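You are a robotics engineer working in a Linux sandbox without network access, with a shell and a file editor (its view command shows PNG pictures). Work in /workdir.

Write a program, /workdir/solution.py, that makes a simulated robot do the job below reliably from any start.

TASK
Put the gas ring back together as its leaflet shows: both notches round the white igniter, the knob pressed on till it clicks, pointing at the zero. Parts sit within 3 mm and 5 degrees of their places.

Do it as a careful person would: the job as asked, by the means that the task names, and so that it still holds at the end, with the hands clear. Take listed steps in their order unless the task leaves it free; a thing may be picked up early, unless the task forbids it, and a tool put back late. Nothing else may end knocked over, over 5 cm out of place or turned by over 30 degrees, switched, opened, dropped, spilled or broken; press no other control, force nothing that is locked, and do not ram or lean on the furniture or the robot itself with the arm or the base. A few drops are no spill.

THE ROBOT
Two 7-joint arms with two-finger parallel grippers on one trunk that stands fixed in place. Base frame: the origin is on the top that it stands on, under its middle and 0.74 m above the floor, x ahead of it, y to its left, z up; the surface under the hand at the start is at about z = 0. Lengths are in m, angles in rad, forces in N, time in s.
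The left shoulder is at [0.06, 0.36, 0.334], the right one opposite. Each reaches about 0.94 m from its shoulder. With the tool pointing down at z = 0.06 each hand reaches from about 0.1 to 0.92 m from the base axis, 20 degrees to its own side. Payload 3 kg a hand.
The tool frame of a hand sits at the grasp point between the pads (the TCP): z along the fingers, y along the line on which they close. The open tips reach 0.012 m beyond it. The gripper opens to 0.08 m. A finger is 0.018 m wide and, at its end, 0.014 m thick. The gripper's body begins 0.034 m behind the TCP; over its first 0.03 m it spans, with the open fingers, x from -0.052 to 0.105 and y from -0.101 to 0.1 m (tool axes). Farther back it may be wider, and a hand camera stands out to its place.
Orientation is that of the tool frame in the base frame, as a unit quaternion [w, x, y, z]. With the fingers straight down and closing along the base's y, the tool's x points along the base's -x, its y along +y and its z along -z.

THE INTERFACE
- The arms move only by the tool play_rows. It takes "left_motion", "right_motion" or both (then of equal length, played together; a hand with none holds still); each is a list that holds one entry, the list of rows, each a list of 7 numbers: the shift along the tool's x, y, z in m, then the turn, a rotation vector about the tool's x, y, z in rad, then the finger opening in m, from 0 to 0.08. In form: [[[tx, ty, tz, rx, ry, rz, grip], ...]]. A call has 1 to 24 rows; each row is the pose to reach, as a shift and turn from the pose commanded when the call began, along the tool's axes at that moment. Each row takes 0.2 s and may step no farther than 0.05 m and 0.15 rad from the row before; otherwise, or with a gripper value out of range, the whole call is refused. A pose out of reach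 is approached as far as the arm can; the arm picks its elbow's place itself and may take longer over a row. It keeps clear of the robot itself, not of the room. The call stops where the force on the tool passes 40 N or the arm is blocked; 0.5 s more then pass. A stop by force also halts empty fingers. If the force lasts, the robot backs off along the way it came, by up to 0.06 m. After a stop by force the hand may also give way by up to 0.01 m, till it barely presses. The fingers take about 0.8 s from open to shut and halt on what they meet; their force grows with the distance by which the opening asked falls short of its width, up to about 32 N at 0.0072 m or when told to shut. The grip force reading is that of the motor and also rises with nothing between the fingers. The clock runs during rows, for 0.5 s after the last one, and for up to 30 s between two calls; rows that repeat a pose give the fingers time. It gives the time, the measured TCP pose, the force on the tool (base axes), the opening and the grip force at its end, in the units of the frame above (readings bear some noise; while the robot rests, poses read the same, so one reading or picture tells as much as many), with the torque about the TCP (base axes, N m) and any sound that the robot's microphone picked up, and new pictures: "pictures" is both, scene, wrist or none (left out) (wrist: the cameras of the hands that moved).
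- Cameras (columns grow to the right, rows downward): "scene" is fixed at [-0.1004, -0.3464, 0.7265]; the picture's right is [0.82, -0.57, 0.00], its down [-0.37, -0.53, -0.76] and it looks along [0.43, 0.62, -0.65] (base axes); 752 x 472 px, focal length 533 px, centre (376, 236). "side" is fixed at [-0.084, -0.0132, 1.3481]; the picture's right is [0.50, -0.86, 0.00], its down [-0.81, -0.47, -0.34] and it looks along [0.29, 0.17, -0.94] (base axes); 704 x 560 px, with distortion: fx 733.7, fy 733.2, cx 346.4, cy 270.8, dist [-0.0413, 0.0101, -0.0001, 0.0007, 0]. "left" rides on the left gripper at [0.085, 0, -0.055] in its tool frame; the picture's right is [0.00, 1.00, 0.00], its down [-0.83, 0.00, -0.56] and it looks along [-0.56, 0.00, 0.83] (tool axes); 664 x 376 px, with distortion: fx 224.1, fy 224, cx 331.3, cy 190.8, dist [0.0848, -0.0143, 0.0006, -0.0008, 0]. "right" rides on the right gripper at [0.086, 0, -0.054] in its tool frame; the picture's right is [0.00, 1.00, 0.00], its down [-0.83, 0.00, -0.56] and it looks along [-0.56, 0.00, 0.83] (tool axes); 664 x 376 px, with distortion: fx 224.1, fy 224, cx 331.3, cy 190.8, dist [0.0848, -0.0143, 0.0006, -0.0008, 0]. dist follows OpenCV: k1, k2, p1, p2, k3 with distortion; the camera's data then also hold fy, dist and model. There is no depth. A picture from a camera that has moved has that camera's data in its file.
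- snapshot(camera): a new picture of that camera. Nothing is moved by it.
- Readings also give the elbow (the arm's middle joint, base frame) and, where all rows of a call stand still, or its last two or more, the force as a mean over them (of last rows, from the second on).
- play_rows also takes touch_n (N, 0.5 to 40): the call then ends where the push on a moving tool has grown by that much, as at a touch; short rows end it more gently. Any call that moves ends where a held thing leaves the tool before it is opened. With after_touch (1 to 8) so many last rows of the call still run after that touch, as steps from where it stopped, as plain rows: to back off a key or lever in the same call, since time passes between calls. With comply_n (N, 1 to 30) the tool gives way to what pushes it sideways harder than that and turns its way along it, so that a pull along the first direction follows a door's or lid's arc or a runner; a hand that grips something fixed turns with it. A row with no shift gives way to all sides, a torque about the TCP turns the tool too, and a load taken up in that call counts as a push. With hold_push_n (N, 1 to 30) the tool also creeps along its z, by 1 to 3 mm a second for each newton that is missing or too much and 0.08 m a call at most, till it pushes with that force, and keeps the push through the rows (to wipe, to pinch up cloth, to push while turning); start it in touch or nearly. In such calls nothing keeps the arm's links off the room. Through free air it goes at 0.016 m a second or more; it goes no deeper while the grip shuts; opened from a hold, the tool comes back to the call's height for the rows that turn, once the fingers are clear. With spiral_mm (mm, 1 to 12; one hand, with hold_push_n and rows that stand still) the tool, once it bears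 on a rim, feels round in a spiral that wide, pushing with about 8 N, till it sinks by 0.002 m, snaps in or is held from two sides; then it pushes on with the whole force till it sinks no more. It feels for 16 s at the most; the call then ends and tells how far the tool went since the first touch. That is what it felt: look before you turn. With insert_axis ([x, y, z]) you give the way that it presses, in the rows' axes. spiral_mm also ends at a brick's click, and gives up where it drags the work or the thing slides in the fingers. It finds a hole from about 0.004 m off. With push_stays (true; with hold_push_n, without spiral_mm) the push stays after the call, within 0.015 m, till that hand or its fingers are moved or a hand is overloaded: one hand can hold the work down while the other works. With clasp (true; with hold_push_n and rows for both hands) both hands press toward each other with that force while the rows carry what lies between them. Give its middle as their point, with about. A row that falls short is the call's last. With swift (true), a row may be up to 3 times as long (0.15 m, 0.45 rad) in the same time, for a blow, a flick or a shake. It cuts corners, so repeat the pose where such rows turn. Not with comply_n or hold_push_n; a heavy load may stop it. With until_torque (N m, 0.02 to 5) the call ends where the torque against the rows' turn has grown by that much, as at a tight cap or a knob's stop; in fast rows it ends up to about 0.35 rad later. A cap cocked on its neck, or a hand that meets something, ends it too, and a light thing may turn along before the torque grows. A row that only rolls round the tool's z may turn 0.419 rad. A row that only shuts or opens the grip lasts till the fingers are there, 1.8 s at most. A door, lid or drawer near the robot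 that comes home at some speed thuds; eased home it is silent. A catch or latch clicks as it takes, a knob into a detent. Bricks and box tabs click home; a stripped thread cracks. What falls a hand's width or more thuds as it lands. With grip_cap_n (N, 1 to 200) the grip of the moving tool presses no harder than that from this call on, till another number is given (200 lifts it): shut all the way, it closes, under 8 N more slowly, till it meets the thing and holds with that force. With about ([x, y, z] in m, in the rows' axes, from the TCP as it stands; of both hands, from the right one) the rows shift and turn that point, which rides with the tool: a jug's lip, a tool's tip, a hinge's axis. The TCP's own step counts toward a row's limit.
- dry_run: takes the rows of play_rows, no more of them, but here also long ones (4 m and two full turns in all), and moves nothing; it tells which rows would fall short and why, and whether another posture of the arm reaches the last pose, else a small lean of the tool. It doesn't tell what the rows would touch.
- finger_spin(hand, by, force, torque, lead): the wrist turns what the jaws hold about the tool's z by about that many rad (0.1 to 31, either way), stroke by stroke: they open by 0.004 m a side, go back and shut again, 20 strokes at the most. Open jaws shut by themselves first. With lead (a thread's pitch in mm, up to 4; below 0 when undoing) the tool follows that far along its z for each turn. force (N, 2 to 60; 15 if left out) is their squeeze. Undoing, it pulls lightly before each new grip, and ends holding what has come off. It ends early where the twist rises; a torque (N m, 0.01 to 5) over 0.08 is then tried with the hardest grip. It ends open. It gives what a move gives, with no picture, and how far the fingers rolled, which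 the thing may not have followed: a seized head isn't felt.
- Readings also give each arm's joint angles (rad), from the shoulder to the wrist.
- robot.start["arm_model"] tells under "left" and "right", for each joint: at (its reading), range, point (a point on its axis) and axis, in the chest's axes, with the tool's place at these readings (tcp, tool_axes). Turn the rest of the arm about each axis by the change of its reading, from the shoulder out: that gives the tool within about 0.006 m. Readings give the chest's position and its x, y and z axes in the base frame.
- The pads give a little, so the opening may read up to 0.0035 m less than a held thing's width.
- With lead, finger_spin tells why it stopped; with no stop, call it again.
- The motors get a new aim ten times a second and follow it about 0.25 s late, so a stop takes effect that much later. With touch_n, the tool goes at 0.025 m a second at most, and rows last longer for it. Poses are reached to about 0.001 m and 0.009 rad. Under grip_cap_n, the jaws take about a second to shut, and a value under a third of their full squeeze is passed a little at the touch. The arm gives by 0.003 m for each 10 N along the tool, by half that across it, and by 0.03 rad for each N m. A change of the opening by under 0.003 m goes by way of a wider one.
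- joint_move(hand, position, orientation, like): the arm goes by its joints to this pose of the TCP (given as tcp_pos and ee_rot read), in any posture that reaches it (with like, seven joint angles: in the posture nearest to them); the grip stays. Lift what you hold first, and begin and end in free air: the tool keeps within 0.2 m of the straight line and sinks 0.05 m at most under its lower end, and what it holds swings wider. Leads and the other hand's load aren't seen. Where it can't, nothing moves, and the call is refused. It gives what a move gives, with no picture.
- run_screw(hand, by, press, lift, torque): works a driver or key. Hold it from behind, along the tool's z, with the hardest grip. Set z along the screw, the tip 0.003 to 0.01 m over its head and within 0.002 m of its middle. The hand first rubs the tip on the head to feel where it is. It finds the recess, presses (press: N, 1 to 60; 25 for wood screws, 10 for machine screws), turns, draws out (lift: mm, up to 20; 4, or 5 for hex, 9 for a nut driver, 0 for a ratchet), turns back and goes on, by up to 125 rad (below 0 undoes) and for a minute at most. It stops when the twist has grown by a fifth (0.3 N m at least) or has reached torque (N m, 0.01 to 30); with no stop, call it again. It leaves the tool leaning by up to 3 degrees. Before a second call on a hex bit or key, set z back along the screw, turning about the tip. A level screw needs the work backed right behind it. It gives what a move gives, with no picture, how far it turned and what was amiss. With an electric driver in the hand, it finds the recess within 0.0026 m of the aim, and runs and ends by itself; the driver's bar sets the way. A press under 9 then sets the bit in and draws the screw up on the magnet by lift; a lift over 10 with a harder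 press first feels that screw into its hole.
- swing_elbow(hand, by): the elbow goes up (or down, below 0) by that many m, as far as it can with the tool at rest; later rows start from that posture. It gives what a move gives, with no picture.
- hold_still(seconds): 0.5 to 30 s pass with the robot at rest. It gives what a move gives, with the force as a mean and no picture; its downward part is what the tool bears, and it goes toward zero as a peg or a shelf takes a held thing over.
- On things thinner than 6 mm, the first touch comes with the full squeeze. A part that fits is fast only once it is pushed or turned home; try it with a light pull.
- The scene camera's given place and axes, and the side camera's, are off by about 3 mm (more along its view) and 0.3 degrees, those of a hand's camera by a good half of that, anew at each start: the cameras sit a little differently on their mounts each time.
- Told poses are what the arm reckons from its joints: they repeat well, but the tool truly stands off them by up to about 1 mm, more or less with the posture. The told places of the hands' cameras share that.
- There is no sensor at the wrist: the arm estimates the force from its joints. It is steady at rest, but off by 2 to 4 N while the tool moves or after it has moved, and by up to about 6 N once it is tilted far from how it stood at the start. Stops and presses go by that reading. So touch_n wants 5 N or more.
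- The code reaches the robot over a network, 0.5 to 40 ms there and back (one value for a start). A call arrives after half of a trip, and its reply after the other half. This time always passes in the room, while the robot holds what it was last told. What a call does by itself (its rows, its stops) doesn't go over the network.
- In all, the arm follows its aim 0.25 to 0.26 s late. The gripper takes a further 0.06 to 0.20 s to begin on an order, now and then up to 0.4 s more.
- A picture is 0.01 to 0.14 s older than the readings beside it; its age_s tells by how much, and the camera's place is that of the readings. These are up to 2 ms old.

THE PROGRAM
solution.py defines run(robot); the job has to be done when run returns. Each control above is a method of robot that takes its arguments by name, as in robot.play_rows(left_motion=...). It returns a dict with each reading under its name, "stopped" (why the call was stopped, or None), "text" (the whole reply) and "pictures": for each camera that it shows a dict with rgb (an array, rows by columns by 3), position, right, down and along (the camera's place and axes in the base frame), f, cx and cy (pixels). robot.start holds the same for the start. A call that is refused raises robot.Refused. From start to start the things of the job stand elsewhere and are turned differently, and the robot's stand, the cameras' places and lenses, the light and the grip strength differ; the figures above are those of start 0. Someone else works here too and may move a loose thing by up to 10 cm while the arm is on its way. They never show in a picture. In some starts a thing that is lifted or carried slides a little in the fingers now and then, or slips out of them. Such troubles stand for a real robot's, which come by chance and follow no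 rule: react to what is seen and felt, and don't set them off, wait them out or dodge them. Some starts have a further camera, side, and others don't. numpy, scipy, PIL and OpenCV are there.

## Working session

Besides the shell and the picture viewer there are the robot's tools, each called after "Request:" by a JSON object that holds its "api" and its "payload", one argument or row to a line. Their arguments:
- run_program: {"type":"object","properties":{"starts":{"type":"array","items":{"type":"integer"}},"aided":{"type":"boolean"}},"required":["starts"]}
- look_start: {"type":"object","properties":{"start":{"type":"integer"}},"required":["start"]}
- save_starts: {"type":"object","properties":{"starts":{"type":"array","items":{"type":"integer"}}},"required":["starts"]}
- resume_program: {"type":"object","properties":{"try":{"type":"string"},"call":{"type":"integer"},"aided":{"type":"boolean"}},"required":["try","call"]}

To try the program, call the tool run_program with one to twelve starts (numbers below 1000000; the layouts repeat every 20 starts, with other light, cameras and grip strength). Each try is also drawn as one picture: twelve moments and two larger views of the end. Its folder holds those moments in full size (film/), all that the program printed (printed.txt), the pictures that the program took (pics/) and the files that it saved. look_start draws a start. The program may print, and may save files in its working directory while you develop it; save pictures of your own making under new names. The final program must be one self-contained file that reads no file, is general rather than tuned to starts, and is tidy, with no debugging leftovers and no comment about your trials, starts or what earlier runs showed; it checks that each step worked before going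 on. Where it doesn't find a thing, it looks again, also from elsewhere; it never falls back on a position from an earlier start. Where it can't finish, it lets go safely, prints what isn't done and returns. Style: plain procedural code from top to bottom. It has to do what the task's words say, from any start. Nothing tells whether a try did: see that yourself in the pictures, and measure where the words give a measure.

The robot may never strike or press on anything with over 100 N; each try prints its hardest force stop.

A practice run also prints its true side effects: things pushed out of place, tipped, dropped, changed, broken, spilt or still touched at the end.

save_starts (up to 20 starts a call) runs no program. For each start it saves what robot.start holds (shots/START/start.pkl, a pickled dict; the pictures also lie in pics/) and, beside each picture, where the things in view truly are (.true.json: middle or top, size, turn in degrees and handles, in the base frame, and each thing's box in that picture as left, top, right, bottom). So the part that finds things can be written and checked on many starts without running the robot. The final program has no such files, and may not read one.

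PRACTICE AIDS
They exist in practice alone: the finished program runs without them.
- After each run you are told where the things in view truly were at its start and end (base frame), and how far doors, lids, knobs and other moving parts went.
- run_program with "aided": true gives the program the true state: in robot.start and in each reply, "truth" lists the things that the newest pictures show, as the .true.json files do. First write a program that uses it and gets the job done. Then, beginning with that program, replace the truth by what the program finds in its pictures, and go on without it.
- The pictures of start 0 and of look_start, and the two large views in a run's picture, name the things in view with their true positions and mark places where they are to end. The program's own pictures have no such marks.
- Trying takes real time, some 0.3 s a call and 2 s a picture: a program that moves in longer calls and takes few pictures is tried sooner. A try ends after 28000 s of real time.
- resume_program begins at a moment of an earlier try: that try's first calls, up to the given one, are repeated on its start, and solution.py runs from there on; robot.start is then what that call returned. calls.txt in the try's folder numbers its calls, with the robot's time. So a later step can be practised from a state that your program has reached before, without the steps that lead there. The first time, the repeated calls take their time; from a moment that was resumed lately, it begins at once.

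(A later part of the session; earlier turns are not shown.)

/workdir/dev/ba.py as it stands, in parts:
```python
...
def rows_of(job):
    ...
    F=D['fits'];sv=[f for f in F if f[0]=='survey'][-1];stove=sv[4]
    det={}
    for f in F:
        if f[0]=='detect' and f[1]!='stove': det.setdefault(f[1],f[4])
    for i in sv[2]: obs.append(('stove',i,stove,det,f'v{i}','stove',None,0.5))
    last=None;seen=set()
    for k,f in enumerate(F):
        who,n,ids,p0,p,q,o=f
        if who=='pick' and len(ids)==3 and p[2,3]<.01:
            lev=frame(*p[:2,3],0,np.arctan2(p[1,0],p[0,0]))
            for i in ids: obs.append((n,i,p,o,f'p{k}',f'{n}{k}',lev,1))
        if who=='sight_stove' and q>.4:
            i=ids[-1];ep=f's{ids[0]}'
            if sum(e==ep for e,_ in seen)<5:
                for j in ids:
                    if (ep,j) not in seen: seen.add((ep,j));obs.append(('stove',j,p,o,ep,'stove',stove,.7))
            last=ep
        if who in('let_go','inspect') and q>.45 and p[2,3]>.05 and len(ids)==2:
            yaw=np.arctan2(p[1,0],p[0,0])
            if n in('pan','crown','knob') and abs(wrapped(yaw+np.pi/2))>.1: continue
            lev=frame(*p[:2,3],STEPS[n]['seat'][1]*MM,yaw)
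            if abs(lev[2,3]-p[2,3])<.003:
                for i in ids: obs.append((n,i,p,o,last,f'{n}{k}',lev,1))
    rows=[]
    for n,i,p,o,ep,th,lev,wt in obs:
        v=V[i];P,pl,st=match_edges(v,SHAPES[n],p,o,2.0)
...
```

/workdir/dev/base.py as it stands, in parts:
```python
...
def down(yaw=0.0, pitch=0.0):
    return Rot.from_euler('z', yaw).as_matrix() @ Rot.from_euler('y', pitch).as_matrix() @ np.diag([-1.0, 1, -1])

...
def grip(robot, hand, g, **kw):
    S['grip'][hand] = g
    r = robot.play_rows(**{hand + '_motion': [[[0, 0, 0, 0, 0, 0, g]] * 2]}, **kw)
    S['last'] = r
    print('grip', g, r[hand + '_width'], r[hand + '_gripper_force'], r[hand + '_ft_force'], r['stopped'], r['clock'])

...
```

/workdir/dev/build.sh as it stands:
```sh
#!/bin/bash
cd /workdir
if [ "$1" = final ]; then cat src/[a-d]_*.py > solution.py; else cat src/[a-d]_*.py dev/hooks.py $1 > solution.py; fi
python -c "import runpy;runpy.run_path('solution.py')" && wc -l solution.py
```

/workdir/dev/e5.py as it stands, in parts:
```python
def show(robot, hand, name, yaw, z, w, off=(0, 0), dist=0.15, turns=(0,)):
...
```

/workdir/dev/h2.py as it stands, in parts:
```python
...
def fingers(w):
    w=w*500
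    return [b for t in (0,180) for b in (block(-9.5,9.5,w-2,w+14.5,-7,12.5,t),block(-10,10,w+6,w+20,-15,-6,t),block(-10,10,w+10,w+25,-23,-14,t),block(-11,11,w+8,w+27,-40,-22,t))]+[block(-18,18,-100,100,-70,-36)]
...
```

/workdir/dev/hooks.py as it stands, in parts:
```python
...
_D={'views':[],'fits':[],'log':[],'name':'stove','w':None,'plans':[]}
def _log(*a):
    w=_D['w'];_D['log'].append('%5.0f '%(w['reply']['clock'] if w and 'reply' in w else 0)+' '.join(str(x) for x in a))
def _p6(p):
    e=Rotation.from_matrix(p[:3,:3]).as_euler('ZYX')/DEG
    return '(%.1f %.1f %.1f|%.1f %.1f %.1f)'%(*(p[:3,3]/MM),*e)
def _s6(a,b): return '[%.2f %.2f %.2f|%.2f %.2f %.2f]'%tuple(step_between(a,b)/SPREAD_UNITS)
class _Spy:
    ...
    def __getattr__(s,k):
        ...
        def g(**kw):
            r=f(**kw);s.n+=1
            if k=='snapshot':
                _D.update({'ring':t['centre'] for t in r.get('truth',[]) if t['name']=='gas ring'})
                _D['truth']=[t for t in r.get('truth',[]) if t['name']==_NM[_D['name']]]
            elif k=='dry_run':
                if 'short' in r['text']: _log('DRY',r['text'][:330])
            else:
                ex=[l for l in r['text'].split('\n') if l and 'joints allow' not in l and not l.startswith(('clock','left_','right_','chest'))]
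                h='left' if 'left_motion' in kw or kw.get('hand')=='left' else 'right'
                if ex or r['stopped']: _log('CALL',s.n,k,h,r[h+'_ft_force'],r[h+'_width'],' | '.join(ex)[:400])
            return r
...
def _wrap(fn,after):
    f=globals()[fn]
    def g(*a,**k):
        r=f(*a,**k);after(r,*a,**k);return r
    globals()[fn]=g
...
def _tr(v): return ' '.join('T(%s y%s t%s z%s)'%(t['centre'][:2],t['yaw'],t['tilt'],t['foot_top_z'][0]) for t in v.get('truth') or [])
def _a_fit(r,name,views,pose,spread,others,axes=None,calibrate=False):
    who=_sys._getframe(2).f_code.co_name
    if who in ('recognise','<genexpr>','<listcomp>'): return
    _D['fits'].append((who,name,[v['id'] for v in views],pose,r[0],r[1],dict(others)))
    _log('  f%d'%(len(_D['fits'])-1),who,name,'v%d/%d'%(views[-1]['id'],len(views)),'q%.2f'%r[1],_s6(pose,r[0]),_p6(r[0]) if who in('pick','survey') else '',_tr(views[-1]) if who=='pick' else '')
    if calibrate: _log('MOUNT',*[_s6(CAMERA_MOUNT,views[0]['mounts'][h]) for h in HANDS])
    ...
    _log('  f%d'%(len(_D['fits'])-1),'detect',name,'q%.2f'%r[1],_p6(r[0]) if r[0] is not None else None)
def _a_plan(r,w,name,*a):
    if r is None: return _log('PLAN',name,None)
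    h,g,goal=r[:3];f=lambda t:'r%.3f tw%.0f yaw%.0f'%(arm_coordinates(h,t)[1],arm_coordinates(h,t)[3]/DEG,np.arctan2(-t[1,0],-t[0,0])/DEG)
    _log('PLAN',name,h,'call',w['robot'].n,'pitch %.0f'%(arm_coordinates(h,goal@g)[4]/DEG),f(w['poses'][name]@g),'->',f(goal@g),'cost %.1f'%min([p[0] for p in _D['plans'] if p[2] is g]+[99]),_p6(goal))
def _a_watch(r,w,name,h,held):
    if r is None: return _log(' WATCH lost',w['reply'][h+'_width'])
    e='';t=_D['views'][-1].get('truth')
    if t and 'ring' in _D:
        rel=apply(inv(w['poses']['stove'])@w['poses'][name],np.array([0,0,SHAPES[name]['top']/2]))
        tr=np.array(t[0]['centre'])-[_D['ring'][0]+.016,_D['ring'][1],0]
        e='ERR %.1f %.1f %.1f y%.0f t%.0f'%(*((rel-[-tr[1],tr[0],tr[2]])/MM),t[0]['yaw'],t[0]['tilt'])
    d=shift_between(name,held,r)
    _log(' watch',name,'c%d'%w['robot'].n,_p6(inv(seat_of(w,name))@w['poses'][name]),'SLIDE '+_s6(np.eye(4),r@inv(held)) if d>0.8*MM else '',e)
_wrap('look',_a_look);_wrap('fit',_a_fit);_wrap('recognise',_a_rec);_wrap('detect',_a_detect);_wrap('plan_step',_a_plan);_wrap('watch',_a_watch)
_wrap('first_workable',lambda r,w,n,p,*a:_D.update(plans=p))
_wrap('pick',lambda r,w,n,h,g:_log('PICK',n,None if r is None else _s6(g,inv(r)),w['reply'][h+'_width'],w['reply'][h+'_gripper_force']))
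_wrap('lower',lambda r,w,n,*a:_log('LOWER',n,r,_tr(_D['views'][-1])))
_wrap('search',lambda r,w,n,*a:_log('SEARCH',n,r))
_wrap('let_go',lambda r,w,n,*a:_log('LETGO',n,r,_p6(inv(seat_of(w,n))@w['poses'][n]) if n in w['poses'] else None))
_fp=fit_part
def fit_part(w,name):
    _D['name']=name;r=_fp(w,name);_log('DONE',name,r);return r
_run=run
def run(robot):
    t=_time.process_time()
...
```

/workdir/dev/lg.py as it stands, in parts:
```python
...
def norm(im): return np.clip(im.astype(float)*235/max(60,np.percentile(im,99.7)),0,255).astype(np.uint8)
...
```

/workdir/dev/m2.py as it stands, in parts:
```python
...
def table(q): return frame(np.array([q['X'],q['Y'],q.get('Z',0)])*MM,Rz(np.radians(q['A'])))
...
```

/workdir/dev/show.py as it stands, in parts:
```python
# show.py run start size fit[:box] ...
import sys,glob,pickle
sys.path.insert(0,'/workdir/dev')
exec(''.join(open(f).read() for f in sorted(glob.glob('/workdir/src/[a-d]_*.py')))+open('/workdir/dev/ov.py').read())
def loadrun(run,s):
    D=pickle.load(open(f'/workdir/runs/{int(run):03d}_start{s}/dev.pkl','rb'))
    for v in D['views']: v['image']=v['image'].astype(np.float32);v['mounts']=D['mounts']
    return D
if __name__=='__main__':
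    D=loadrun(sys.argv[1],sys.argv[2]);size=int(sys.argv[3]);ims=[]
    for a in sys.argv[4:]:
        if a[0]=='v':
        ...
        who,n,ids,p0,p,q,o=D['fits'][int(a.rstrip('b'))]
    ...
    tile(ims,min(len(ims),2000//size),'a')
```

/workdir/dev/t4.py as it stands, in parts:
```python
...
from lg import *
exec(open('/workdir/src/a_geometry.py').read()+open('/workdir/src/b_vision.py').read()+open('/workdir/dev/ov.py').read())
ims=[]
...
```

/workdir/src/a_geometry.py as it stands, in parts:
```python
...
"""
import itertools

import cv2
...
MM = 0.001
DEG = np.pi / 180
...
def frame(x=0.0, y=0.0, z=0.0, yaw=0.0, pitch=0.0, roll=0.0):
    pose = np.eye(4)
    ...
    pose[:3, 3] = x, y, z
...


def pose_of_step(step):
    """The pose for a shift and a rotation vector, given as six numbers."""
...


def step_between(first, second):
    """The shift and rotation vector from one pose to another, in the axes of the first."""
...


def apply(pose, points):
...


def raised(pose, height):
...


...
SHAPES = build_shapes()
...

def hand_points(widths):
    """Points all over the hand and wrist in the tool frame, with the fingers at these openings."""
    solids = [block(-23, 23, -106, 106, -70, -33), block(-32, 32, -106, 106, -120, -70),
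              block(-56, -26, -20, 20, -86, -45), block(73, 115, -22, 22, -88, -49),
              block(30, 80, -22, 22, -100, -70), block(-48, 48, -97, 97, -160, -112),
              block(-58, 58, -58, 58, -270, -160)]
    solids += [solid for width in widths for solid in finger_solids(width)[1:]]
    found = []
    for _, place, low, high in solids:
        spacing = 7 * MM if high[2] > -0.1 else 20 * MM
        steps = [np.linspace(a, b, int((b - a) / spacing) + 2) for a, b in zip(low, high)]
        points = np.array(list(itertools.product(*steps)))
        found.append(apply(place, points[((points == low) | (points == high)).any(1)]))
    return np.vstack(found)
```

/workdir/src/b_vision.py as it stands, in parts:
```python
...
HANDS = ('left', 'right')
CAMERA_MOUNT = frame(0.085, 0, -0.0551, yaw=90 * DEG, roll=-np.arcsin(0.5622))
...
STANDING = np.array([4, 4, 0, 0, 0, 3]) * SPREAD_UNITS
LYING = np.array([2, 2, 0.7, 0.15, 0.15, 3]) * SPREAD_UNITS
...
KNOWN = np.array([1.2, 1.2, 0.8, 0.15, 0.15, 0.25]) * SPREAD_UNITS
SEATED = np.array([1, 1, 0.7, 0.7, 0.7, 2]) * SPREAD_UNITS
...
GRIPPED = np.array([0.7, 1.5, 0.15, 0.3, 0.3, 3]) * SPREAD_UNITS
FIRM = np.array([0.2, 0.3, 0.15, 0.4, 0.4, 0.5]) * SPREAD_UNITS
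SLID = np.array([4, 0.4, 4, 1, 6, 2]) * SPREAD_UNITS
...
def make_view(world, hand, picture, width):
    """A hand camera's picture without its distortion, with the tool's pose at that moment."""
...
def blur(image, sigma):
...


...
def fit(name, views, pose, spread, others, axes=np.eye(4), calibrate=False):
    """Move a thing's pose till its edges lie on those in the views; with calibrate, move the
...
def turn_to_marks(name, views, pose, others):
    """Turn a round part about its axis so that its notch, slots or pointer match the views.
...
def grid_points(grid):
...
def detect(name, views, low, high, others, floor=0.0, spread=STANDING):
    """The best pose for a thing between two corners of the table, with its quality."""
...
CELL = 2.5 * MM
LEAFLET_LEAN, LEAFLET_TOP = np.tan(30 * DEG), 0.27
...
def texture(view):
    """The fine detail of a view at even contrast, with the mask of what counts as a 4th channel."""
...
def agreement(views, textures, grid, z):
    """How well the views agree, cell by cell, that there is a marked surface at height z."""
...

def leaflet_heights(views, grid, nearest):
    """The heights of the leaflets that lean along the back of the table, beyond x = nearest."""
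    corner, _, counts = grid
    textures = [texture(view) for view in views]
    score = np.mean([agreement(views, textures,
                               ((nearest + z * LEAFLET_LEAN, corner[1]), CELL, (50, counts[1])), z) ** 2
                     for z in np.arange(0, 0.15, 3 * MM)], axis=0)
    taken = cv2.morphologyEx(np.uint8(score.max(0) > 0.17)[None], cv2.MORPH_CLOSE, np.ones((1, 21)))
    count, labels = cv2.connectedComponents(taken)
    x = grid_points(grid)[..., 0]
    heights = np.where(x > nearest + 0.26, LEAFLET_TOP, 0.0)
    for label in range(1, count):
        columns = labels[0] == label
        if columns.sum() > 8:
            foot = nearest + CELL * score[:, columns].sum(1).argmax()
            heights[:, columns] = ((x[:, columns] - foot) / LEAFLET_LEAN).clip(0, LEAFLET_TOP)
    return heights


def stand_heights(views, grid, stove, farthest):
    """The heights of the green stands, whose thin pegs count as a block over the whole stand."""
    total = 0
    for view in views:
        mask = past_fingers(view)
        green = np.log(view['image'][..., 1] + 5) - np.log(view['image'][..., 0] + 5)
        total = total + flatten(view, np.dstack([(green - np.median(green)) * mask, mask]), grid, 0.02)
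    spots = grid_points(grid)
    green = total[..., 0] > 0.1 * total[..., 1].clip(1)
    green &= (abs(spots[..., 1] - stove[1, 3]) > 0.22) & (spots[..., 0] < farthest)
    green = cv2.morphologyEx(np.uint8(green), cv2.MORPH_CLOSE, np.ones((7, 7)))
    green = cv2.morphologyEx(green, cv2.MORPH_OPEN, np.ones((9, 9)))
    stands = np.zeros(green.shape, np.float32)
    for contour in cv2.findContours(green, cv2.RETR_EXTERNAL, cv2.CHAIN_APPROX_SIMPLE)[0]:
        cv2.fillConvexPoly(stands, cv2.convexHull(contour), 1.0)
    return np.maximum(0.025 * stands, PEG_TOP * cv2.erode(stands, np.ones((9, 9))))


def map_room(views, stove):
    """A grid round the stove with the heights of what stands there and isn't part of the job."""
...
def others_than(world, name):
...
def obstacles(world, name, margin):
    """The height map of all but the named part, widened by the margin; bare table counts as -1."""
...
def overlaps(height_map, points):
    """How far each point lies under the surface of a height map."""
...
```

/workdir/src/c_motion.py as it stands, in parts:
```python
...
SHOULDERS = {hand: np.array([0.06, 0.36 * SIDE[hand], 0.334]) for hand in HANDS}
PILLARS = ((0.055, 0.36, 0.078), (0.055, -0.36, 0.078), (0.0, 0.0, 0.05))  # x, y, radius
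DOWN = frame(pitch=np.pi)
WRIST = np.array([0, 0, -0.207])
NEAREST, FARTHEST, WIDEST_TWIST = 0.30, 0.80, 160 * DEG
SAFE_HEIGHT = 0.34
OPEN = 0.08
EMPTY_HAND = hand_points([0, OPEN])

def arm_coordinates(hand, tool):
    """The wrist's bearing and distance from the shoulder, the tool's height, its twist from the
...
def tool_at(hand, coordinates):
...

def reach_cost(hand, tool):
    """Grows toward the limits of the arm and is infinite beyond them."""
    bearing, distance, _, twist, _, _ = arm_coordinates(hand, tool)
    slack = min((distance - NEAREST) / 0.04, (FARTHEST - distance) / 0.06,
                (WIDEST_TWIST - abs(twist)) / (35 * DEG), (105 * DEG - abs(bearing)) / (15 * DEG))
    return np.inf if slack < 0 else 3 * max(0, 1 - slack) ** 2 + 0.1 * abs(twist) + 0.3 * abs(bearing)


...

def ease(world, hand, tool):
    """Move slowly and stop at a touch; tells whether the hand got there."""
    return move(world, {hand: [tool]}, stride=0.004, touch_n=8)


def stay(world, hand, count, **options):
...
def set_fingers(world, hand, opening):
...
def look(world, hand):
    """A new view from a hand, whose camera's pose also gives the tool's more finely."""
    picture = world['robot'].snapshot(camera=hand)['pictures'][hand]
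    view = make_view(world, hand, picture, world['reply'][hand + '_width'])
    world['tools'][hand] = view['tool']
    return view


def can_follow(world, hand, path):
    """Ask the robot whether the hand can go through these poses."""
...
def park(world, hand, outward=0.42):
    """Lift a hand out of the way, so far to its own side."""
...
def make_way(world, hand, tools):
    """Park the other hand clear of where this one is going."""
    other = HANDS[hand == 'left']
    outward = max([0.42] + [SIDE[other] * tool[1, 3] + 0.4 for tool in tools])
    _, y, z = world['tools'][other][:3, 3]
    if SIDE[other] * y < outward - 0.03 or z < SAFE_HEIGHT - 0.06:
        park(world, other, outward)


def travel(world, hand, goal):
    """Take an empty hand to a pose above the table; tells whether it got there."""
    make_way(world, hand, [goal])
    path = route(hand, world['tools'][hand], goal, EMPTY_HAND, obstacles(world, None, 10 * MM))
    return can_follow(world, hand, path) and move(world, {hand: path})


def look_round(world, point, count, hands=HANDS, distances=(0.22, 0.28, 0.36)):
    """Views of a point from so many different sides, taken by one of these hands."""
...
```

View /workdir/v/a.png

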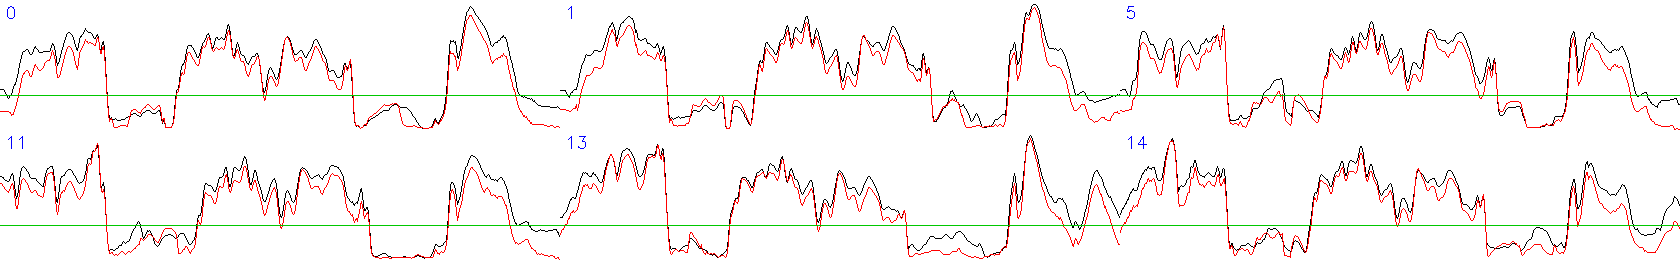

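```bash
cd /workdir && python - <<'E'
p='src/b_vision.py';s=open(p).read()
a=s.index("def leaflet_heights(");b=s.index("def stand_heights(")
s=s[:a]+'''def leaflet_heights(views, grid, nearest):
    """The heights of the leaflets that lean along the back of the table, beyond x = nearest,
    and of the wall behind them.
    """
    corner, _, (_, columns) = grid
    textures = [texture(view) for view in views]
    levels = np.arange(0.03, 0.15, 3 * MM)
    strips = [((nearest + z * LEAFLET_LEAN, corner[1]), CELL, (50, columns)) for z in levels]
    score = np.mean([agreement(views, textures, *layer) ** 2 for layer in zip(strips, levels)], 0)
    feet = cv2.blur(score ** 2, (81, 1)).argmax(0)
    taken = np.uint8([score[feet, np.arange(columns)] > 0.16])
    taken = cv2.morphologyEx(taken, cv2.MORPH_CLOSE, np.ones((1, 17)))
    taken = cv2.morphologyEx(taken, cv2.MORPH_OPEN, np.ones((1, 21)))
    behind = grid_points(grid)[..., 0] - nearest
    heights = taken * ((behind - CELL * feet) / LEAFLET_LEAN).clip(0, LEAFLET_TOP)
    return np.where(behind > 0.29, 1.0, heights)


'''+s[b:]
open(p,'w').write(s)

p='src/c_motion.py';s=open(p).read()
a=s.index("def reach_cost(");b=s.index("def ease(")
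s=s[:a]+'''def other_hand(hand):
    return 'right' if hand == 'left' else 'left'


def shoulder_gap(hand, tool):
    """How far the wrist stays from the other arm's shoulder."""
    return norm((apply(tool, WRIST) - SHOULDERS[other_hand(hand)])[:2]) - 0.2


def reach_cost(hand, tool):
    """Grows toward the limits of the arm and is infinite beyond them."""
    bearing, distance, _, twist, _, _ = arm_coordinates(hand, tool)
    slack = min((distance - NEAREST) / 0.04, (FARTHEST - distance) / 0.06,
                (WIDEST_TWIST - abs(twist)) / (35 * DEG), (105 * DEG - abs(bearing)) / (15 * DEG),
                shoulder_gap(hand, tool) / 0.06)
    if slack < 0:
        return np.inf
    return 3 * max(0, 1 - slack) ** 2 + 0.1 * abs(twist) + 0.3 * abs(bearing)


def pillar_gap(points):
    """How far the points stay from the arms' bases and the trunk."""
    return min(norm(points[:, :2] - (x, y), axis=1).min() - radius for x, y, radius in PILLARS)


def route(hand, start, end, points, height_map):
    """Tool poses from start to end: up, round the shoulder above all in the way, and down."""
    first, last = arm_coordinates(hand, start), arm_coordinates(hand, end)
    shares = np.linspace(0, 1, 2 + int(max(abs(last - first) * [25, 40, 0, 8, 8, 8])))
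    choices = []
    for bulge in (0, 0.05, -0.05, 0.1, -0.1, 0.15):
        track = first + shares[:, None] * (last - first)
        room = np.clip(track[:, 1] + bulge, NEAREST + 0.03, FARTHEST - 0.03) - track[:, 1]
        track[:, 1] += room * np.sin(np.pi * shares)
        tools = [tool_at(hand, coordinates) for coordinates in track]
        swept = [apply(tool, points) for tool in tools]
        height = max(tool[2, 3] + max(0, overlaps(height_map, cloud).max() + 0.018)
                     for tool, cloud in zip(tools, swept))
        crowding = np.mean([max(0, 0.025 - min(pillar_gap(cloud), shoulder_gap(hand, tool)))
                            for tool, cloud in zip(tools, swept)])
        choices.append((height + 100 * crowding + 0.1 * abs(bulge), height, tools))
    _, height, tools = min(choices, key=lambda choice: choice[0])
    return [raised(tool, min(height, HIGHEST) - tool[2, 3]) for tool in tools] + [end]


def row_to(start, tool, opening):
    return [float(value) for value in (*step_between(start, tool), opening)]


def measured_tool(reply, hand):
    w, x, y, z = reply[hand + '_ee_rot']
    tool = frame(*reply[hand + '_tcp_pos'])
    tool[:3, :3] = Rotation.from_quat([x, y, z, w]).as_matrix()
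    return tool


def play(world, rows, **options):
    """Play rows for one hand or both; tells whether they all ran.

    Rows count from where a hand was last told to be. That pose is kept in world['tools'] as the
    mean of aim and reading, which evens out the arm's scatter.
    """
    motions = {hand + '_motion': [rows[hand]] for hand in rows}
    reply = world['reply'] = world['robot'].play_rows(**motions, **options)
    ran = not reply['stopped'] and 'out of reach' not in reply['text']
    for hand in rows:
        aim = world['tools'][hand] @ pose_of_step(rows[hand][-1][:6])
        miss = step_between(aim, measured_tool(reply, hand))
        close = ran and norm(miss[:3]) < 2 * MM
        world['tools'][hand] = aim @ pose_of_step(miss / 2 if close else miss)
    return ran


def move(world, paths, stride=0.04, **options):
    """Take hands through lists of poses of equal length, at most stride metres a row."""
    tracks = {hand: [world['tools'][hand]] for hand in paths}
    for goals in zip(*paths.values()):
        starts = [track[-1] for track in tracks.values()]
        steps = [step_between(start, goal) for start, goal in zip(starts, goals)]
        count = 1 + int(max(max(norm(step[:3]), 0.3 * norm(step[3:])) for step in steps) / stride)
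        for track, start, step in zip(tracks.values(), starts, steps):
            track += [start @ pose_of_step(step * (i + 1) / count) for i in range(count)]
    tracks = {hand: track + track[-1:] for hand, track in tracks.items()}
    for i in range(1, max(map(len, tracks.values())), 22):
        rows = {hand: [row_to(track[i - 1], tool, world['openings'][hand])
                       for tool in track[i:i + 22]] for hand, track in tracks.items()}
        if not play(world, rows, **options):
            return False
    return True


def follow(world, hand, path, stride=0.04):
    """Take a hand along a path; if it is held up, it goes back to where the path began."""
    if move(world, {hand: path}, stride):
        return True
    nearest = np.argmin([norm(step_between(world['tools'][hand], tool)) for tool in path])
    move(world, {hand: path[max(0, nearest - 1)::-1]}, stride)
    return False


'''+s[b:]
s=s.replace('''def ease(world, hand, tool):
    """Move slowly and stop at a touch; tells whether the hand got there."""
    return move(world, {hand: [tool]}, stride=0.004, touch_n=8)
''','''def ease(world, hand, tool, stride=4 * MM):
    """Move slowly and stop at a touch; tells whether the hand got there."""
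    return move(world, {hand: [tool]}, stride, touch_n=8)


def rise(world, hand, height):
    return move(world, {hand: [raised(world['tools'][hand], height)]}, stride=0.012)
''')
s=s.replace('''    """A new view from a hand, whose camera's pose also gives the tool's more finely."""
    picture = world['robot'].snapshot(camera=hand)['pictures'][hand]
    view = make_view(world, hand, picture, world['reply'][hand + '_width'])
    world['tools'][hand] = view['tool']
    return view
''','''    picture = world['robot'].snapshot(camera=hand)['pictures'][hand]
    return make_view(world, hand, picture, world['reply'][hand + '_width'])
''')
s=s.replace("SAFE_HEIGHT = 0.34","SAFE_HEIGHT, HIGHEST = 0.34, 0.38")
s=s.replace("other = HANDS[hand == 'left']","other = other_hand(hand)")
s=s.replace("return can_follow(world, hand, path) and move(world, {hand: path})","return can_follow(world, hand, path) and follow(world, hand, path)")
open(p,'w').write(s)
E
cat > src/d_job.py <<'E'
# ---------------------------------------------------------------- finding the things

FOUND = 0.45


def look_with_both(world, x, sides, z, pitch):
    paths = {hand: [frame(x, y, z, pitch=pitch * DEG) @ DOWN] for hand, y in zip(HANDS, sides)}
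    move(world, paths)
    return [look(world, hand) for hand in HANDS]


def sweep_table(world):
    """Views of the whole table from both hands, in two rows along it."""
    middle = world['poses']['stove'][1, 3]
    views = []
    for x, z, pitch, order in ((0.48, 0.33, 15, 1), (0.32, 0.31, 34, -1)):
        for shift in (0, 0.12, 0.24)[::order]:
            sides = middle + 0.08 + shift, min(middle - 0.4, -0.02) + shift
            views += look_with_both(world, x, sides, z, pitch)
    return views


def survey(world):
    """Find the stove, set the cameras right by it, map the room and find the parts."""
    move(world, {hand: [frame(*world['tools'][hand][:2, 3], 0.36) @ DOWN] for hand in HANDS})
    views = []
    for sides in ((0.32, -0.16), (0.6, 0.1), (0.0, -0.5)):
        views += look_with_both(world, 0.4, sides, 0.36, 30)
        stove, quality = detect('stove', views, (0.0, -0.7), (0.8, 0.8), {})
        if quality > FOUND:
            break
    else:
        return False
    world['poses']['stove'] = stove
    views += sweep_table(world)
    stove, _ = fit('stove', views, stove, STANDING, {}, calibrate=True)
    world['room'] = map_room(views, stove)
    middle = apply(stove, np.array([0, -0.03, 0.06]))
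    close = [view for hand in HANDS for view in look_round(world, middle, 3, [hand])]
    stove, _ = fit('stove', views + close, stove, STANDING, {}, calibrate=True)
    world['poses']['stove'] = stove
    world['room'] = map_room(views, stove)
    low, high = (-0.05, stove[1, 3] - 0.6), (0.75, stove[1, 3] + 0.55)
    for name in ('support', 'pan', 'star', 'cap', 'crown', 'collar', 'knob'):
        pose, quality = detect(name, views, low, high, world['poses'])
        if quality > 0.3:
            world['poses'][name] = pose
    world['on table'] = dict(world['poses'])
    return True


def search(world, name, near):
    """Look for a part round a point, and then all along the table."""
    world['poses'].pop(name, None)
    middle = world['poses']['stove'][1, 3]
    spots = [np.array([x, middle + y]) for y in (-0.25, 0.25, 0, -0.45, 0.45) for x in (0.22, 0.45)]
    for spot in [near[:2]] + sorted(spots, key=lambda spot: norm(spot - near[:2])):
        views = look_round(world, (*spot, 0.02), 3, distances=(0.3, 0.38))
        if not views:
            continue
        pose, quality = detect(name, views, spot - 0.28, spot + 0.28, world['poses'])
        if quality > FOUND + 0.1:
            world['poses'][name] = world['on table'][name] = pose
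            return True
    return False


def sight_stove(world, views):
    """Set the stove, and what is on it, where these close views show it."""
    others = others_than(world, 'stove')
    pose, quality = fit('stove', views, world['on table']['stove'], KNOWN, others)
    if quality > 0.35:
        change = pose @ inv(world['poses']['stove'])
        for thing in ['stove'] + world['done']:
            world['poses'][thing] = change @ world['poses'][thing]
    return quality > 0.35


# ---------------------------------------------------------------- planning

# The leaflet's steps, in mm. seat: the part's place on the stove (y, z). entry: how far above
# it the part first comes near something. drop: how far above its seat it may be let go once it
# is guided. tip: the fingertips' height on the part. floor: their least height.
STEPS = {
    'pan': dict(seat=(0, 58), entry=25, drop=0, tip=4.5, floor=4.2),
    'crown': dict(seat=(0, 64.1), entry=10, drop=0, tip=6, floor=3),
    'cap': dict(seat=(0, 79.1), entry=7.5, drop=6, tip=4.5, floor=2),
    'support': dict(seat=(0, 58), entry=6, drop=0, tip=37, floor=30),
    'star': dict(seat=(0, 100.1), entry=8.5, drop=0, tip=2, floor=1.5),
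    'collar': dict(seat=(-119, 58.3), entry=7, drop=5, tip=1.5, floor=1.3),
    'knob': dict(seat=(-119, 66.4), entry=14, drop=0, tip=5, floor=2.5),
}

# Where the fingers may hold each part: the hand's turns in degrees, the spots in mm ahead of and
# beside the part's middle, its width there in mm, and the cost of such a grip.
ALL_ROUND, SQUARE, DIAGONAL = range(0, 360, 15), range(0, 360, 90), range(45, 360, 90)
GRIPS = {
    'pan': [(ALL_ROUND, ((0, 61.2), (0, -61.2)), 2.5, 0)],
    'crown': [(ALL_ROUND, ((0, 0),), 57, 0)],
    'cap': [(ALL_ROUND, ((0, 0),), 57.5, 0)],
    'support': [(SQUARE, ((46, 0), (-46, 0)), 6, 0)],
    'star': [(DIAGONAL, ((0, 0),), 48, 0), (SQUARE, ((36, 0), (-36, 0)), 13.5, 5)],
    'collar': [(ALL_ROUND, ((0, 0),), 39.5, 0)],
    'knob': [(ALL_ROUND, ((0, 0),), 35.5, 0)],
}
PITCHES = (0, 10, 20, 28, 36, -10, -20)
PICK_SLACK, RELEASE_SLACK = 18 * MM, 12 * MM
AWKWARD = 12


def seat_of(world, name):
    """Where a part is to end. The star goes where the support really sits."""
    y, z = np.array(STEPS[name]['seat']) * MM
    if name == 'star':
        return world['poses']['support'] @ frame(z=z - STEPS['support']['seat'][1] * MM)
    return world['poses']['stove'] @ frame(0, y, z)


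def grasps(name):
    """The ways to hold a part, with the tool's pose in the part's frame. Grasps of one kind
    can't be told apart, since the part is symmetric.
    """
    found = []
    for turns, spots, width, cost in GRIPS[name]:
        for turn, spot, pitch in itertools.product(turns, spots, PITCHES):
            lean = np.sin(pitch * DEG)
            height = max(STEPS[name]['tip'], STEPS[name]['floor'] + (9 - 8 * abs(lean)) * abs(lean))
            tips = frame(yaw=turn * DEG) @ frame(*np.array([*spot, height]) * MM, 0, pitch * DEG)
            found.append({'tool': tips @ DOWN @ frame(8 * MM * lean, 0, -12 * MM),
                          'kind': (spot, pitch, turn if len(SHAPES[name]['marks']) else None),
                          'width': width * MM, 'cost': cost / 2 + max(pitch / 20, -pitch / 10)})
    return found


def rate_grasps(world, name, pose, seated=False):
    """Each hand's usable grasps of a part at this pose, as {(hand, kind): [(cost, grasp)]}."""
    maps = [obstacles(world, name, margin * MM) for margin in (2.5, 7.5, 17.5)]
    slack, leeway = (RELEASE_SLACK, STEPS[name]['drop'] * MM) if seated else (PICK_SLACK, 0)
    rated = {}
    for grasp in grasps(name):
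        tool = pose @ grasp['tool']
        points = hand_points(grasp['width'], grasp['width'] + slack)
        cloud, upper = apply(tool, points), points[:, 2] < -0.01
        close, near, far = (overlaps(height_map, cloud) for height_map in maps)
        sunk = max(0, close.max())
        if sunk > leeway or pillar_gap(cloud) < 0:
            continue
        cost = grasp['cost'] + 300 * sunk + 300 * max(0, 0.025 - pillar_gap(cloud))
        cost += 3 * (max(near + 3 * MM * upper) > sunk) + (max(far + 8 * MM * upper) > sunk)
        if seated:
            cost += 6 * tool[:2, 0] @ (world['poses']['stove'][:2, 3] - pose[:2, 3])
        for hand in HANDS:
            total = cost + reach_cost(hand, tool) + 5 * count_near(world['mishaps'], hand, tool)
            if total < np.inf:
                rated.setdefault((hand, grasp['kind']), []).append((total, grasp))
    return rated


def count_near(marked, hand, tool):
    """How many of the marked (hand, tool pose) pairs are much like this one."""
    return sum(hand == other and norm(step_between(pose, tool) * [8, 8, 8, 1, 1, 1]) < 0.35
               for other, pose in marked)


def pair_grasps(name, picks, places, target, extra=0.0):
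    """Plans that serve both ends, the cheapest first. Their turn is that of the symmetric part
    on its target.
    """
    plans = [{'name': name, 'hand': hand, 'grasp': grasp['tool'], 'width': grasp['width'],
              'target': target, 'turn': final['tool'] @ inv(grasp['tool']),
              'cost': first + second + extra}
             for (hand, kind), choices in picks.items() for first, grasp in choices
             for second, final in places.get((hand, kind), [])]
    return sorted(plans, key=lambda plan: plan['cost'])


def free_spots(world, name):
    """Poses for laying a part down: just beside where it is, or where a larger one lay."""
    shape = SHAPES[name]
    spots = [world['on table'][other][:2, 3] for other in world['done'] + [name]
             if other in world['on table'] and SHAPES[other]['radius'] >= shape['radius']]
    spots += [world['poses'][name][:2, 3] + 0.035 * np.array([np.cos(a), np.sin(a)])
              for a in np.arange(0, 360, 45) * DEG]
    poses = [frame(*spot, 0, yaw) for spot in spots
             for yaw in np.arange(0, max(shape['symmetry'] - DEG, DEG), 45 * DEG)]
    height_map = obstacles(world, name, 10 * MM)
    return [pose for pose in poses if overlaps(height_map, apply(pose, shape['cover'])).max() < -0.5
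            and pillar_gap(apply(pose, shape['cover'])) > 0.02]


def detours(world, name, picks, places):
    """Plans that lay a part down where it can be taken with a better grasp or the other hand."""
    plans = []
    for spot in free_spots(world, name):
        between = rate_grasps(world, name, spot)
        for onward in pair_grasps(name, between, places, None)[:1]:
            plans += pair_grasps(name, picks, between, spot, onward['cost'] + 2)[:10]
    return plans


def load_points(plan, held):
    part = apply(held, SHAPES[plan['name']]['edges'][:, :3])
    return np.vstack([hand_points(plan['width']), part])


def first_workable(world, name, plans):
    """The first of the plans that the arm can follow from here to the end."""
    height_map = obstacles(world, name, 10 * MM)
    failed = []
    for plan in plans:
        hand, grasp = plan['hand'], plan['grasp']
        start, end = world['poses'][name] @ grasp, plan['target'] @ plan['turn'] @ grasp
        if count_near(failed, hand, start) or count_near(failed, hand, end):
            continue
        make_way(world, hand, [start, end])
        fetch = route(hand, world['tools'][hand], start, EMPTY_HAND, height_map)
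        carry = route(hand, start, end, load_points(plan, inv(grasp)), height_map)
        if not can_follow(world, hand, fetch):
            failed.append((hand, start))
        elif not can_follow(world, hand, fetch + carry):
            failed.append((hand, end))
        else:
            return plan
    return None


def plan_step(world, name):
    """A plan that takes a part to its seat or, where that is awkward, to a better place first."""
    seat = seat_of(world, name)
    picks = rate_grasps(world, name, world['poses'][name])
    places = rate_grasps(world, name, seat, seated=True)
    plans = pair_grasps(name, picks, places, seat)
    plan = first_workable(world, name, [plan for plan in plans if plan['cost'] < AWKWARD])
    if plan is None:
        plans += detours(world, name, picks, places)
        plan = first_workable(world, name, sorted(plans, key=lambda plan: plan['cost']))
    return plan


# ---------------------------------------------------------------- picking and placing

# Where a part that doesn't go in is tried next, in mm along and across the camera's view.
NUDGES = ((0, 0), (0, 0), (1, 0), (-1, 0), (0, 1), (0, -1))


def shift_between(name, first, second):
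    """How far the points of a thing move between two poses."""
    points = SHAPES[name]['edges'][:, :3]
    return apply(second, points) - apply(first, points)


def is_holding(world, plan):
    width = world['reply'][plan['hand'] + '_width']
    return max(0.6 * MM, plan['width'] - 6 * MM) < width < plan['width'] + 4 * MM


def close_in(world, plan):
    """Bring the open fingers round a part in stages, looking at each. Returns the part's pose,
    or None if it isn't where it was thought to be or the hand met something.
    """
    name, hand, grasp = plan['name'], plan['hand'], plan['grasp']
    planned = guess = world['poses'][name]
    others = others_than(world, name)
    views = []
    for height in (0.035, 0.0, None):
        views.append(look(world, hand))
        pose, quality = fit(name, views[-1:], guess, LYING, others)
        if quality < 0.35:
            del world['poses'][name]
            return None
        turned, lead = turn_to_marks(name, views, pose, others)
        change = step_between(guess, turned if lead > 0.3 else pose)
        guess = world['poses'][name] = guess @ pose_of_step(change * [1, 1, 0, 0, 0, 1])
        pose, _ = fit(name, views, guess, LYING, others)
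        if abs(shift_between(name, planned, pose)).max() > 0.01:
            return None
        if height is not None and not ease(world, hand, raised(pose @ grasp, height)):
            if world['tools'][hand][2, 3] > (pose @ grasp)[2, 3] + 2.5 * MM:
                world['mishaps'].append((hand, pose @ grasp))
                return None
    return pose


def pick(world, plan):
    """Grip a part and note its pose in the tool frame as plan['held']; tells whether that worked."""
    name, hand = plan['name'], plan['hand']
    tool = world['poses'][name] @ plan['grasp']
    world['openings'][hand] = plan['width'] + PICK_SLACK
    if not travel(world, hand, raised(tool, 0.1)):
        world['mishaps'].append((hand, tool))
        return False
    pose = close_in(world, plan)
    if pose is not None:
        set_fingers(world, hand, 0)
        view = look(world, hand)
        others = others_than(world, name)
        pose, quality = fit(name, [view], pose, GRIPPED, others, inv(pose) @ view['tool'])
        if is_holding(world, plan) and quality > 0.3:
            plan['held'] = plan['gripped'] = inv(view['tool']) @ pose
            return True
        world['mishaps'].append((hand, tool))
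        set_fingers(world, hand, plan['width'] + PICK_SLACK)
    rise(world, hand, 0.06)
    return False


def carry(world, plan, pose):
    """Lift the held part and take it to this pose; tells whether it arrived in the fingers."""
    hand, held = plan['hand'], plan['held']
    rise(world, hand, 0.04)
    path = route(hand, world['tools'][hand], pose @ inv(held), load_points(plan, held),
                 obstacles(world, plan['name'], 10 * MM))
    return is_holding(world, plan) and follow(world, hand, path, 0.03) and is_holding(world, plan)


def sight_load(world, plan, view):
    """See how the part now sits in the fingers; tells whether it is still there."""
    name, gripped = plan['name'], plan['gripped']
    others, guess = others_than(world, name), view['tool'] @ gripped
    steady, steady_quality = fit(name, [view], guess, FIRM, others, inv(gripped))
    slid, slid_quality = fit(name, [view], guess, SLID, others, inv(gripped))
    if not is_holding(world, plan) or max(slid_quality, steady_quality) < 0.25:
        return False
    plan['held'] = inv(view['tool']) @ steady
    if slid_quality > steady_quality + 0.07:
        plan['held'] = plan['gripped'] = inv(view['tool']) @ slid
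    view['load'] = {name: view['tool'] @ plan['held']}
    return True


def watch(world, plan, views):
    """Add a view of the held part over the stove to the list; tells whether both were seen."""
    views.append(look(world, plan['hand']))
    recent = views[:2] + views[2:][-2:]
    world['poses'].pop(plan['name'], None)
    if not sight_load(world, plan, views[-1]) or not sight_stove(world, recent):
        return False
    if plan['name'] == 'star':
        world['poses']['support'], _ = fit('support', recent, seat_of(world, 'support'), KNOWN,
                                           others_than(world, 'support'))
    world['poses'].update(views[-1]['load'])
    return True


def goal_of(world, plan):
    return seat_of(world, plan['name']) @ plan['turn']


def line_up(world, plan, views, heights):
    """Bring the held part to these heights in mm over where it enters its seat, correcting by
    sight, and stay at the last till it is well over it. Tells whether it was seen all the way.
    """
    name = plan['name']
    for height in heights + heights[-1:] * 3:
        lift = (STEPS[name]['entry'] + height) * MM
        ease(world, plan['hand'], raised(goal_of(world, plan), lift) @ inv(plan['held']))
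        if not watch(world, plan, views):
            return False
        miss = shift_between(name, raised(goal_of(world, plan), lift), world['poses'][name])
        if height == heights[-1] and abs(miss).max() < 1.2 * MM:
            break
    return True


def press_knob(world, hand):
    """Press the knob on, gently at first; tells whether it clicked."""
    for force in (14, 24, None):
        if 'snap' in world['reply']['text'] or 'click' in world['reply']['text']:
            return True
        if force:
            stay(world, hand, 12, hold_push_n=force)
    return False


def lower(world, plan, nudge):
    """Lower the lined-up part by touch; tells whether it is home."""
    name, hand, held = plan['name'], plan['hand'], plan['held']
    goal = goal_of(world, plan)
    tool = goal @ inv(held)
    tool[:2, 3] += tool[:2, :2] @ nudge * MM
    cloud = apply(tool, hand_points(plan['width']))
    stop = min(overlaps(obstacles(world, name, 2.5 * MM), cloud).max(), STEPS[name]['drop'] * MM)
    path = [raised(tool, (STEPS[name]['entry'] + 1.5) * MM), raised(tool, max(stop, -0.5 * MM))]
    move(world, {hand: path}, stride=2 * MM, touch_n=8)
    view = look(world, hand)
    pose, quality = fit(name, [view], view['tool'] @ held, SEATED, others_than(world, name))
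    gap = shift_between(name, goal, pose)[:, 2].max() - max(stop, 0)
    if name == 'knob':
        return gap < 7 * MM and press_knob(world, hand)
    return quality > 0.25 and gap < 3.2 * MM


def place(world, plan):
    """Take the held part to its seat; tells whether it got home."""
    views = []
    over = raised(goal_of(world, plan), STEPS[plan['name']]['entry'] * MM + 0.04)
    if not carry(world, plan, over) or not watch(world, plan, views):
        return False
    for attempt, nudge in enumerate(NUDGES):
        if not line_up(world, plan, views, (8, 3) if attempt else (20, 10, 5, 3)):
            return False
        if lower(world, plan, nudge):
            return True
        rise(world, plan['hand'], 8 * MM)
    return False


def let_go(world, plan):
    """Open the fingers and draw back; returns two views from the way up."""
    hand = plan['hand']
    set_fingers(world, hand, plan['width'] + RELEASE_SLACK)
    views = []
    for height in (0.035, 0.05):
        rise(world, hand, height)
        world['openings'][hand] = OPEN
        views.append(look(world, hand))
    return views


def lay_down(world, plan, pose):
    """Put the held part down on the table at this pose; tells whether it got there."""
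    if not carry(world, plan, raised(pose, 0.04)):
        return False
    sight_load(world, plan, look(world, plan['hand']))
    ease(world, plan['hand'], raised(pose, -0.5 * MM) @ inv(plan['held']))
    let_go(world, plan)
    world['poses'][plan['name']] = world['on table'][plan['name']] = pose
    return True


def is_seated(world, name, views):
    """Whether these views show the part on its seat. Its pose is kept if they show it near by."""
    world['poses'][name] = seat_of(world, name)
    sight_stove(world, views)
    seat, others = seat_of(world, name), others_than(world, name)
    locate = recognise if name == 'knob' else fit
    world['poses'][name], quality = locate(name, views, seat, SEATED, others)
    miss = step_between(seat, world['poses'][name])
    if quality < FOUND:
        del world['poses'][name]
        return False
    turn = miss[3:] if SHAPES[name]['symmetry'] else miss[3:5]
    return norm(miss[:3]) < 2.6 * MM and norm(turn) < 4 * DEG


def fit_part(world, name):
    """Do one step of the leaflet, trying again where it goes wrong; tells whether it is done."""
    world['mishaps'] = []
    near = world['poses']['stove'][:3, 3]
    for _ in range(10):
        if name not in world['poses'] and not search(world, name, near):
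            return False
        near = world['poses'][name][:3, 3]
        plan = plan_step(world, name)
        if plan is None:
            return False
        if not pick(world, plan):
            continue
        if plan['target'][2, 3] == 0:
            if lay_down(world, plan, plan['target'] @ plan['turn']):
                continue
        elif place(world, plan):
            near = seat_of(world, name)[:3, 3]
            if (is_seated(world, name, let_go(world, plan))
                    or is_seated(world, name, look_round(world, near, 3))):
                return True
            continue
        world['mishaps'].append((plan['hand'], plan['target'] @ plan['turn'] @ plan['grasp']))
        if not is_holding(world, plan) or not lay_down(world, plan, world['on table'][name]):
            near = world['tools'][plan['hand']][:3, 3]
            world['poses'].pop(name, None)
    return False


def run(robot):
    world = {'robot': robot, 'reply': robot.start, 'poses': {}, 'done': [],
             'tools': {hand: measured_tool(robot.start, hand) for hand in HANDS},
             'openings': dict.fromkeys(HANDS, OPEN), 'mounts': dict.fromkeys(HANDS, CAMERA_MOUNT)}
    if not survey(world):
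        print('The gas ring was not found; nothing is done.')
        return
    for name in STEPS:
        if not fit_part(world, name):
            break
        world['done'].append(name)
    for hand in sorted(HANDS, key=lambda hand: world['tools'][hand][2, 3]):
        park(world, hand)
    missing = [name for name in STEPS if name not in world['done']]
    print('Not fitted: ' + ', '.join(missing) if missing else 'The gas ring is back together.')
E
python - <<'E'
p='/workdir/src/a_geometry.py';s=open(p).read()
s=s.replace("import itertools\n","import functools\nimport itertools\n").replace("def hand_points(widths):","@functools.lru_cache\ndef hand_points(*widths):")
open(p,'w').write(s)
p='/workdir/src/c_motion.py';s=open(p).read()
s=s.replace("hand_points([0, OPEN])","hand_points(0, OPEN)")
open(p,'w').write(s)
p='/workdir/dev/hooks.py';s=open(p).read()
a=s.index("def _a_plan(");b=s.index("_fp=fit_part")
s=s[:a]+'''def _a_plan(r,w,name,*a):
    if r is None: return _log('PLAN',name,None)
    h,g,goal=r['hand'],r['grasp'],r['target']@r['turn'];f=lambda t:'r%.3f tw%.0f yaw%.0f'%(arm_coordinates(h,t)[1],arm_coordinates(h,t)[3]/DEG,np.arctan2(-t[1,0],-t[0,0])/DEG)
    _log('PLAN',name,h,'call',w['robot'].n,'pitch %.0f'%(arm_coordinates(h,goal@g)[4]/DEG+.3),f(w['poses'][name]@g),'->',f(goal@g),'cost %.1f'%r['cost'],_p6(goal),'w%.0f'%(r['width']/MM))
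def _a_watch(r,w,plan,views):
    name=plan['name']
    if not r: return _log(' WATCH lost',w['reply'][plan['hand']+'_width'])
    e='';t=_D['views'][-1].get('truth')
    if t and 'ring' in _D:
        rel=apply(inv(w['poses']['stove'])@w['poses'][name],np.array([0,0,SHAPES[name]['top']/2]))
        tr=np.array(t[0]['centre'])-[_D['ring'][0]+.016,_D['ring'][1],0]
        e='ERR %.1f %.1f %.1f y%.0f t%.0f'%(*((rel-[-tr[1],tr[0],tr[2]])/MM),t[0]['yaw'],t[0]['tilt'])
    old=plan.get('_held');plan['_held']=plan['held'];d=abs(shift_between(name,old,plan['held'])).max()
    _log(' watch',name,'c%d'%w['robot'].n,_p6(inv(goal_of(w,plan))@w['poses'][name]),'SLIDE '+_s6(np.eye(4),plan['held']@inv(old)) if d>1.5*MM else '',e)
def _a_pick(r,w,p):
    p['_held']=p.get('held');h=p['hand']
    _log('PICK',p['name'],_s6(p['grasp'],inv(p['held'])) if r else None,w['reply'][h+'_width'],w['reply'][h+'_gripper_force'])
_wrap('look',_a_look);_wrap('fit',_a_fit);_wrap('recognise',_a_rec);_wrap('detect',_a_detect);_wrap('plan_step',_a_plan);_wrap('watch',_a_watch);_wrap('pick',_a_pick)
_wrap('lower',lambda r,w,p,*a:_log('LOWER',p['name'],bool(r),_tr(_D['views'][-1])))
_wrap('carry',lambda r,w,p,*a:r or _log('CARRYFAIL',_p6(w['tools'][p['hand']])[:18],w['reply'][p['hand']+'_width']))
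_wrap('lay_down',lambda r,w,p,*a:_log('LAID',r))
_wrap('search',lambda r,w,n,*a:_log('SEARCH',n,r,_tr(_D['views'][-1])))
_wrap('is_seated',lambda r,w,n,*a:_log('LETGO',n,bool(r),_p6(inv(seat_of(w,n))@w['poses'][n]) if n in w['poses'] else None))
'''+s[b:]
s=s.replace("'joints allow' not in l and","'joints allow' not in l and 'stops so far' not in l and")
open(p,'w').write(s)
p='/workdir/dev/ba.py';s=open(p).read()
s=s.replace("who=='pick' and","who in('pick','close_in') and").replace("('let_go','inspect')","('let_go','is_seated')")
open(p,'w').write(s)
E
sed -i "s/who in('pick','survey')/who in('pick','close_in','survey')/; s/if who=='pick' else/if who in('pick','close_in') else/" dev/hooks.py
cat > dev/t7.py <<'E'
# offline planner test on saved surveys
import sys,time;sys.path.insert(0,'/workdir/dev')
from show import *
import show
show.first_workable=lambda w,n,p:p[0] if p else None
for a in sys.argv[2:]:
    D=loadrun(sys.argv[1],a);F=D['fits'];sv=[f for f in F if f[0]=='survey'];P={'stove':sv[-1][4]}
    for f in F:
        if f[0]=='detect': P.setdefault(f[1],f[4])
    w={'poses':P,'on table':dict(P),'done':[],'mishaps':[],'room':map_room([D['views'][i] for i in sv[0][2]],P['stove'])};o=a
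    for n in STEPS:
        for k in range(3):
            t=time.time();p=plan_step(w,n)
            if p is None: o+=f' {n}:NONE';break
            o+=f" {n[:3]}:{p['hand'][0]}{p['cost']:.1f}"+('(%.0fs)'%(time.time()-t) if time.time()-t>2 else '')
            if p['target'][2,3]: break
            o+='>%s'%((p['target']-P[n])[:2,3]*1000).round();P[n]=p['target']@p['turn']
        P[n]=seat_of(w,n);w['done'].append(n)
    print(o)
E
dev/build.sh; python dev/t7.py 9 0 1 5 11 13 14
```

```text
1469 solution.py
0 pan:l0.8 cro:l4.5 cap:l1.9 sup:l3.2 sta:l3.4 col:r5.8 kno:r3.5
1 pan:l0.7 cro:r9.3 cap:l4.5 sup:r0.6 sta:r5.5 collar:NONE kno:l5.7
5 pan:l0.3 cro:l7.3 cap:l2.4 sup:l1.6 sta:l2.4 col:r9.5 kno:l9.9(17s)>[164.  11.] kno:r6.4
11 pan:l3.1 cro:l9.4 cap:l2.1 sup:l0.5 sta:l2.3 collar:NONE knob:NONE
13 pan:l2.2 cro:l3.6 cap:l1.1 sup:r1.1 sta:l1.9 col:l4.6 kno:r2.3
14 pan:l2.3 cro:r5.1 cap:l1.1 sup:r1.9 sta:r1.5 col:r2.2 kno:r2.0
```

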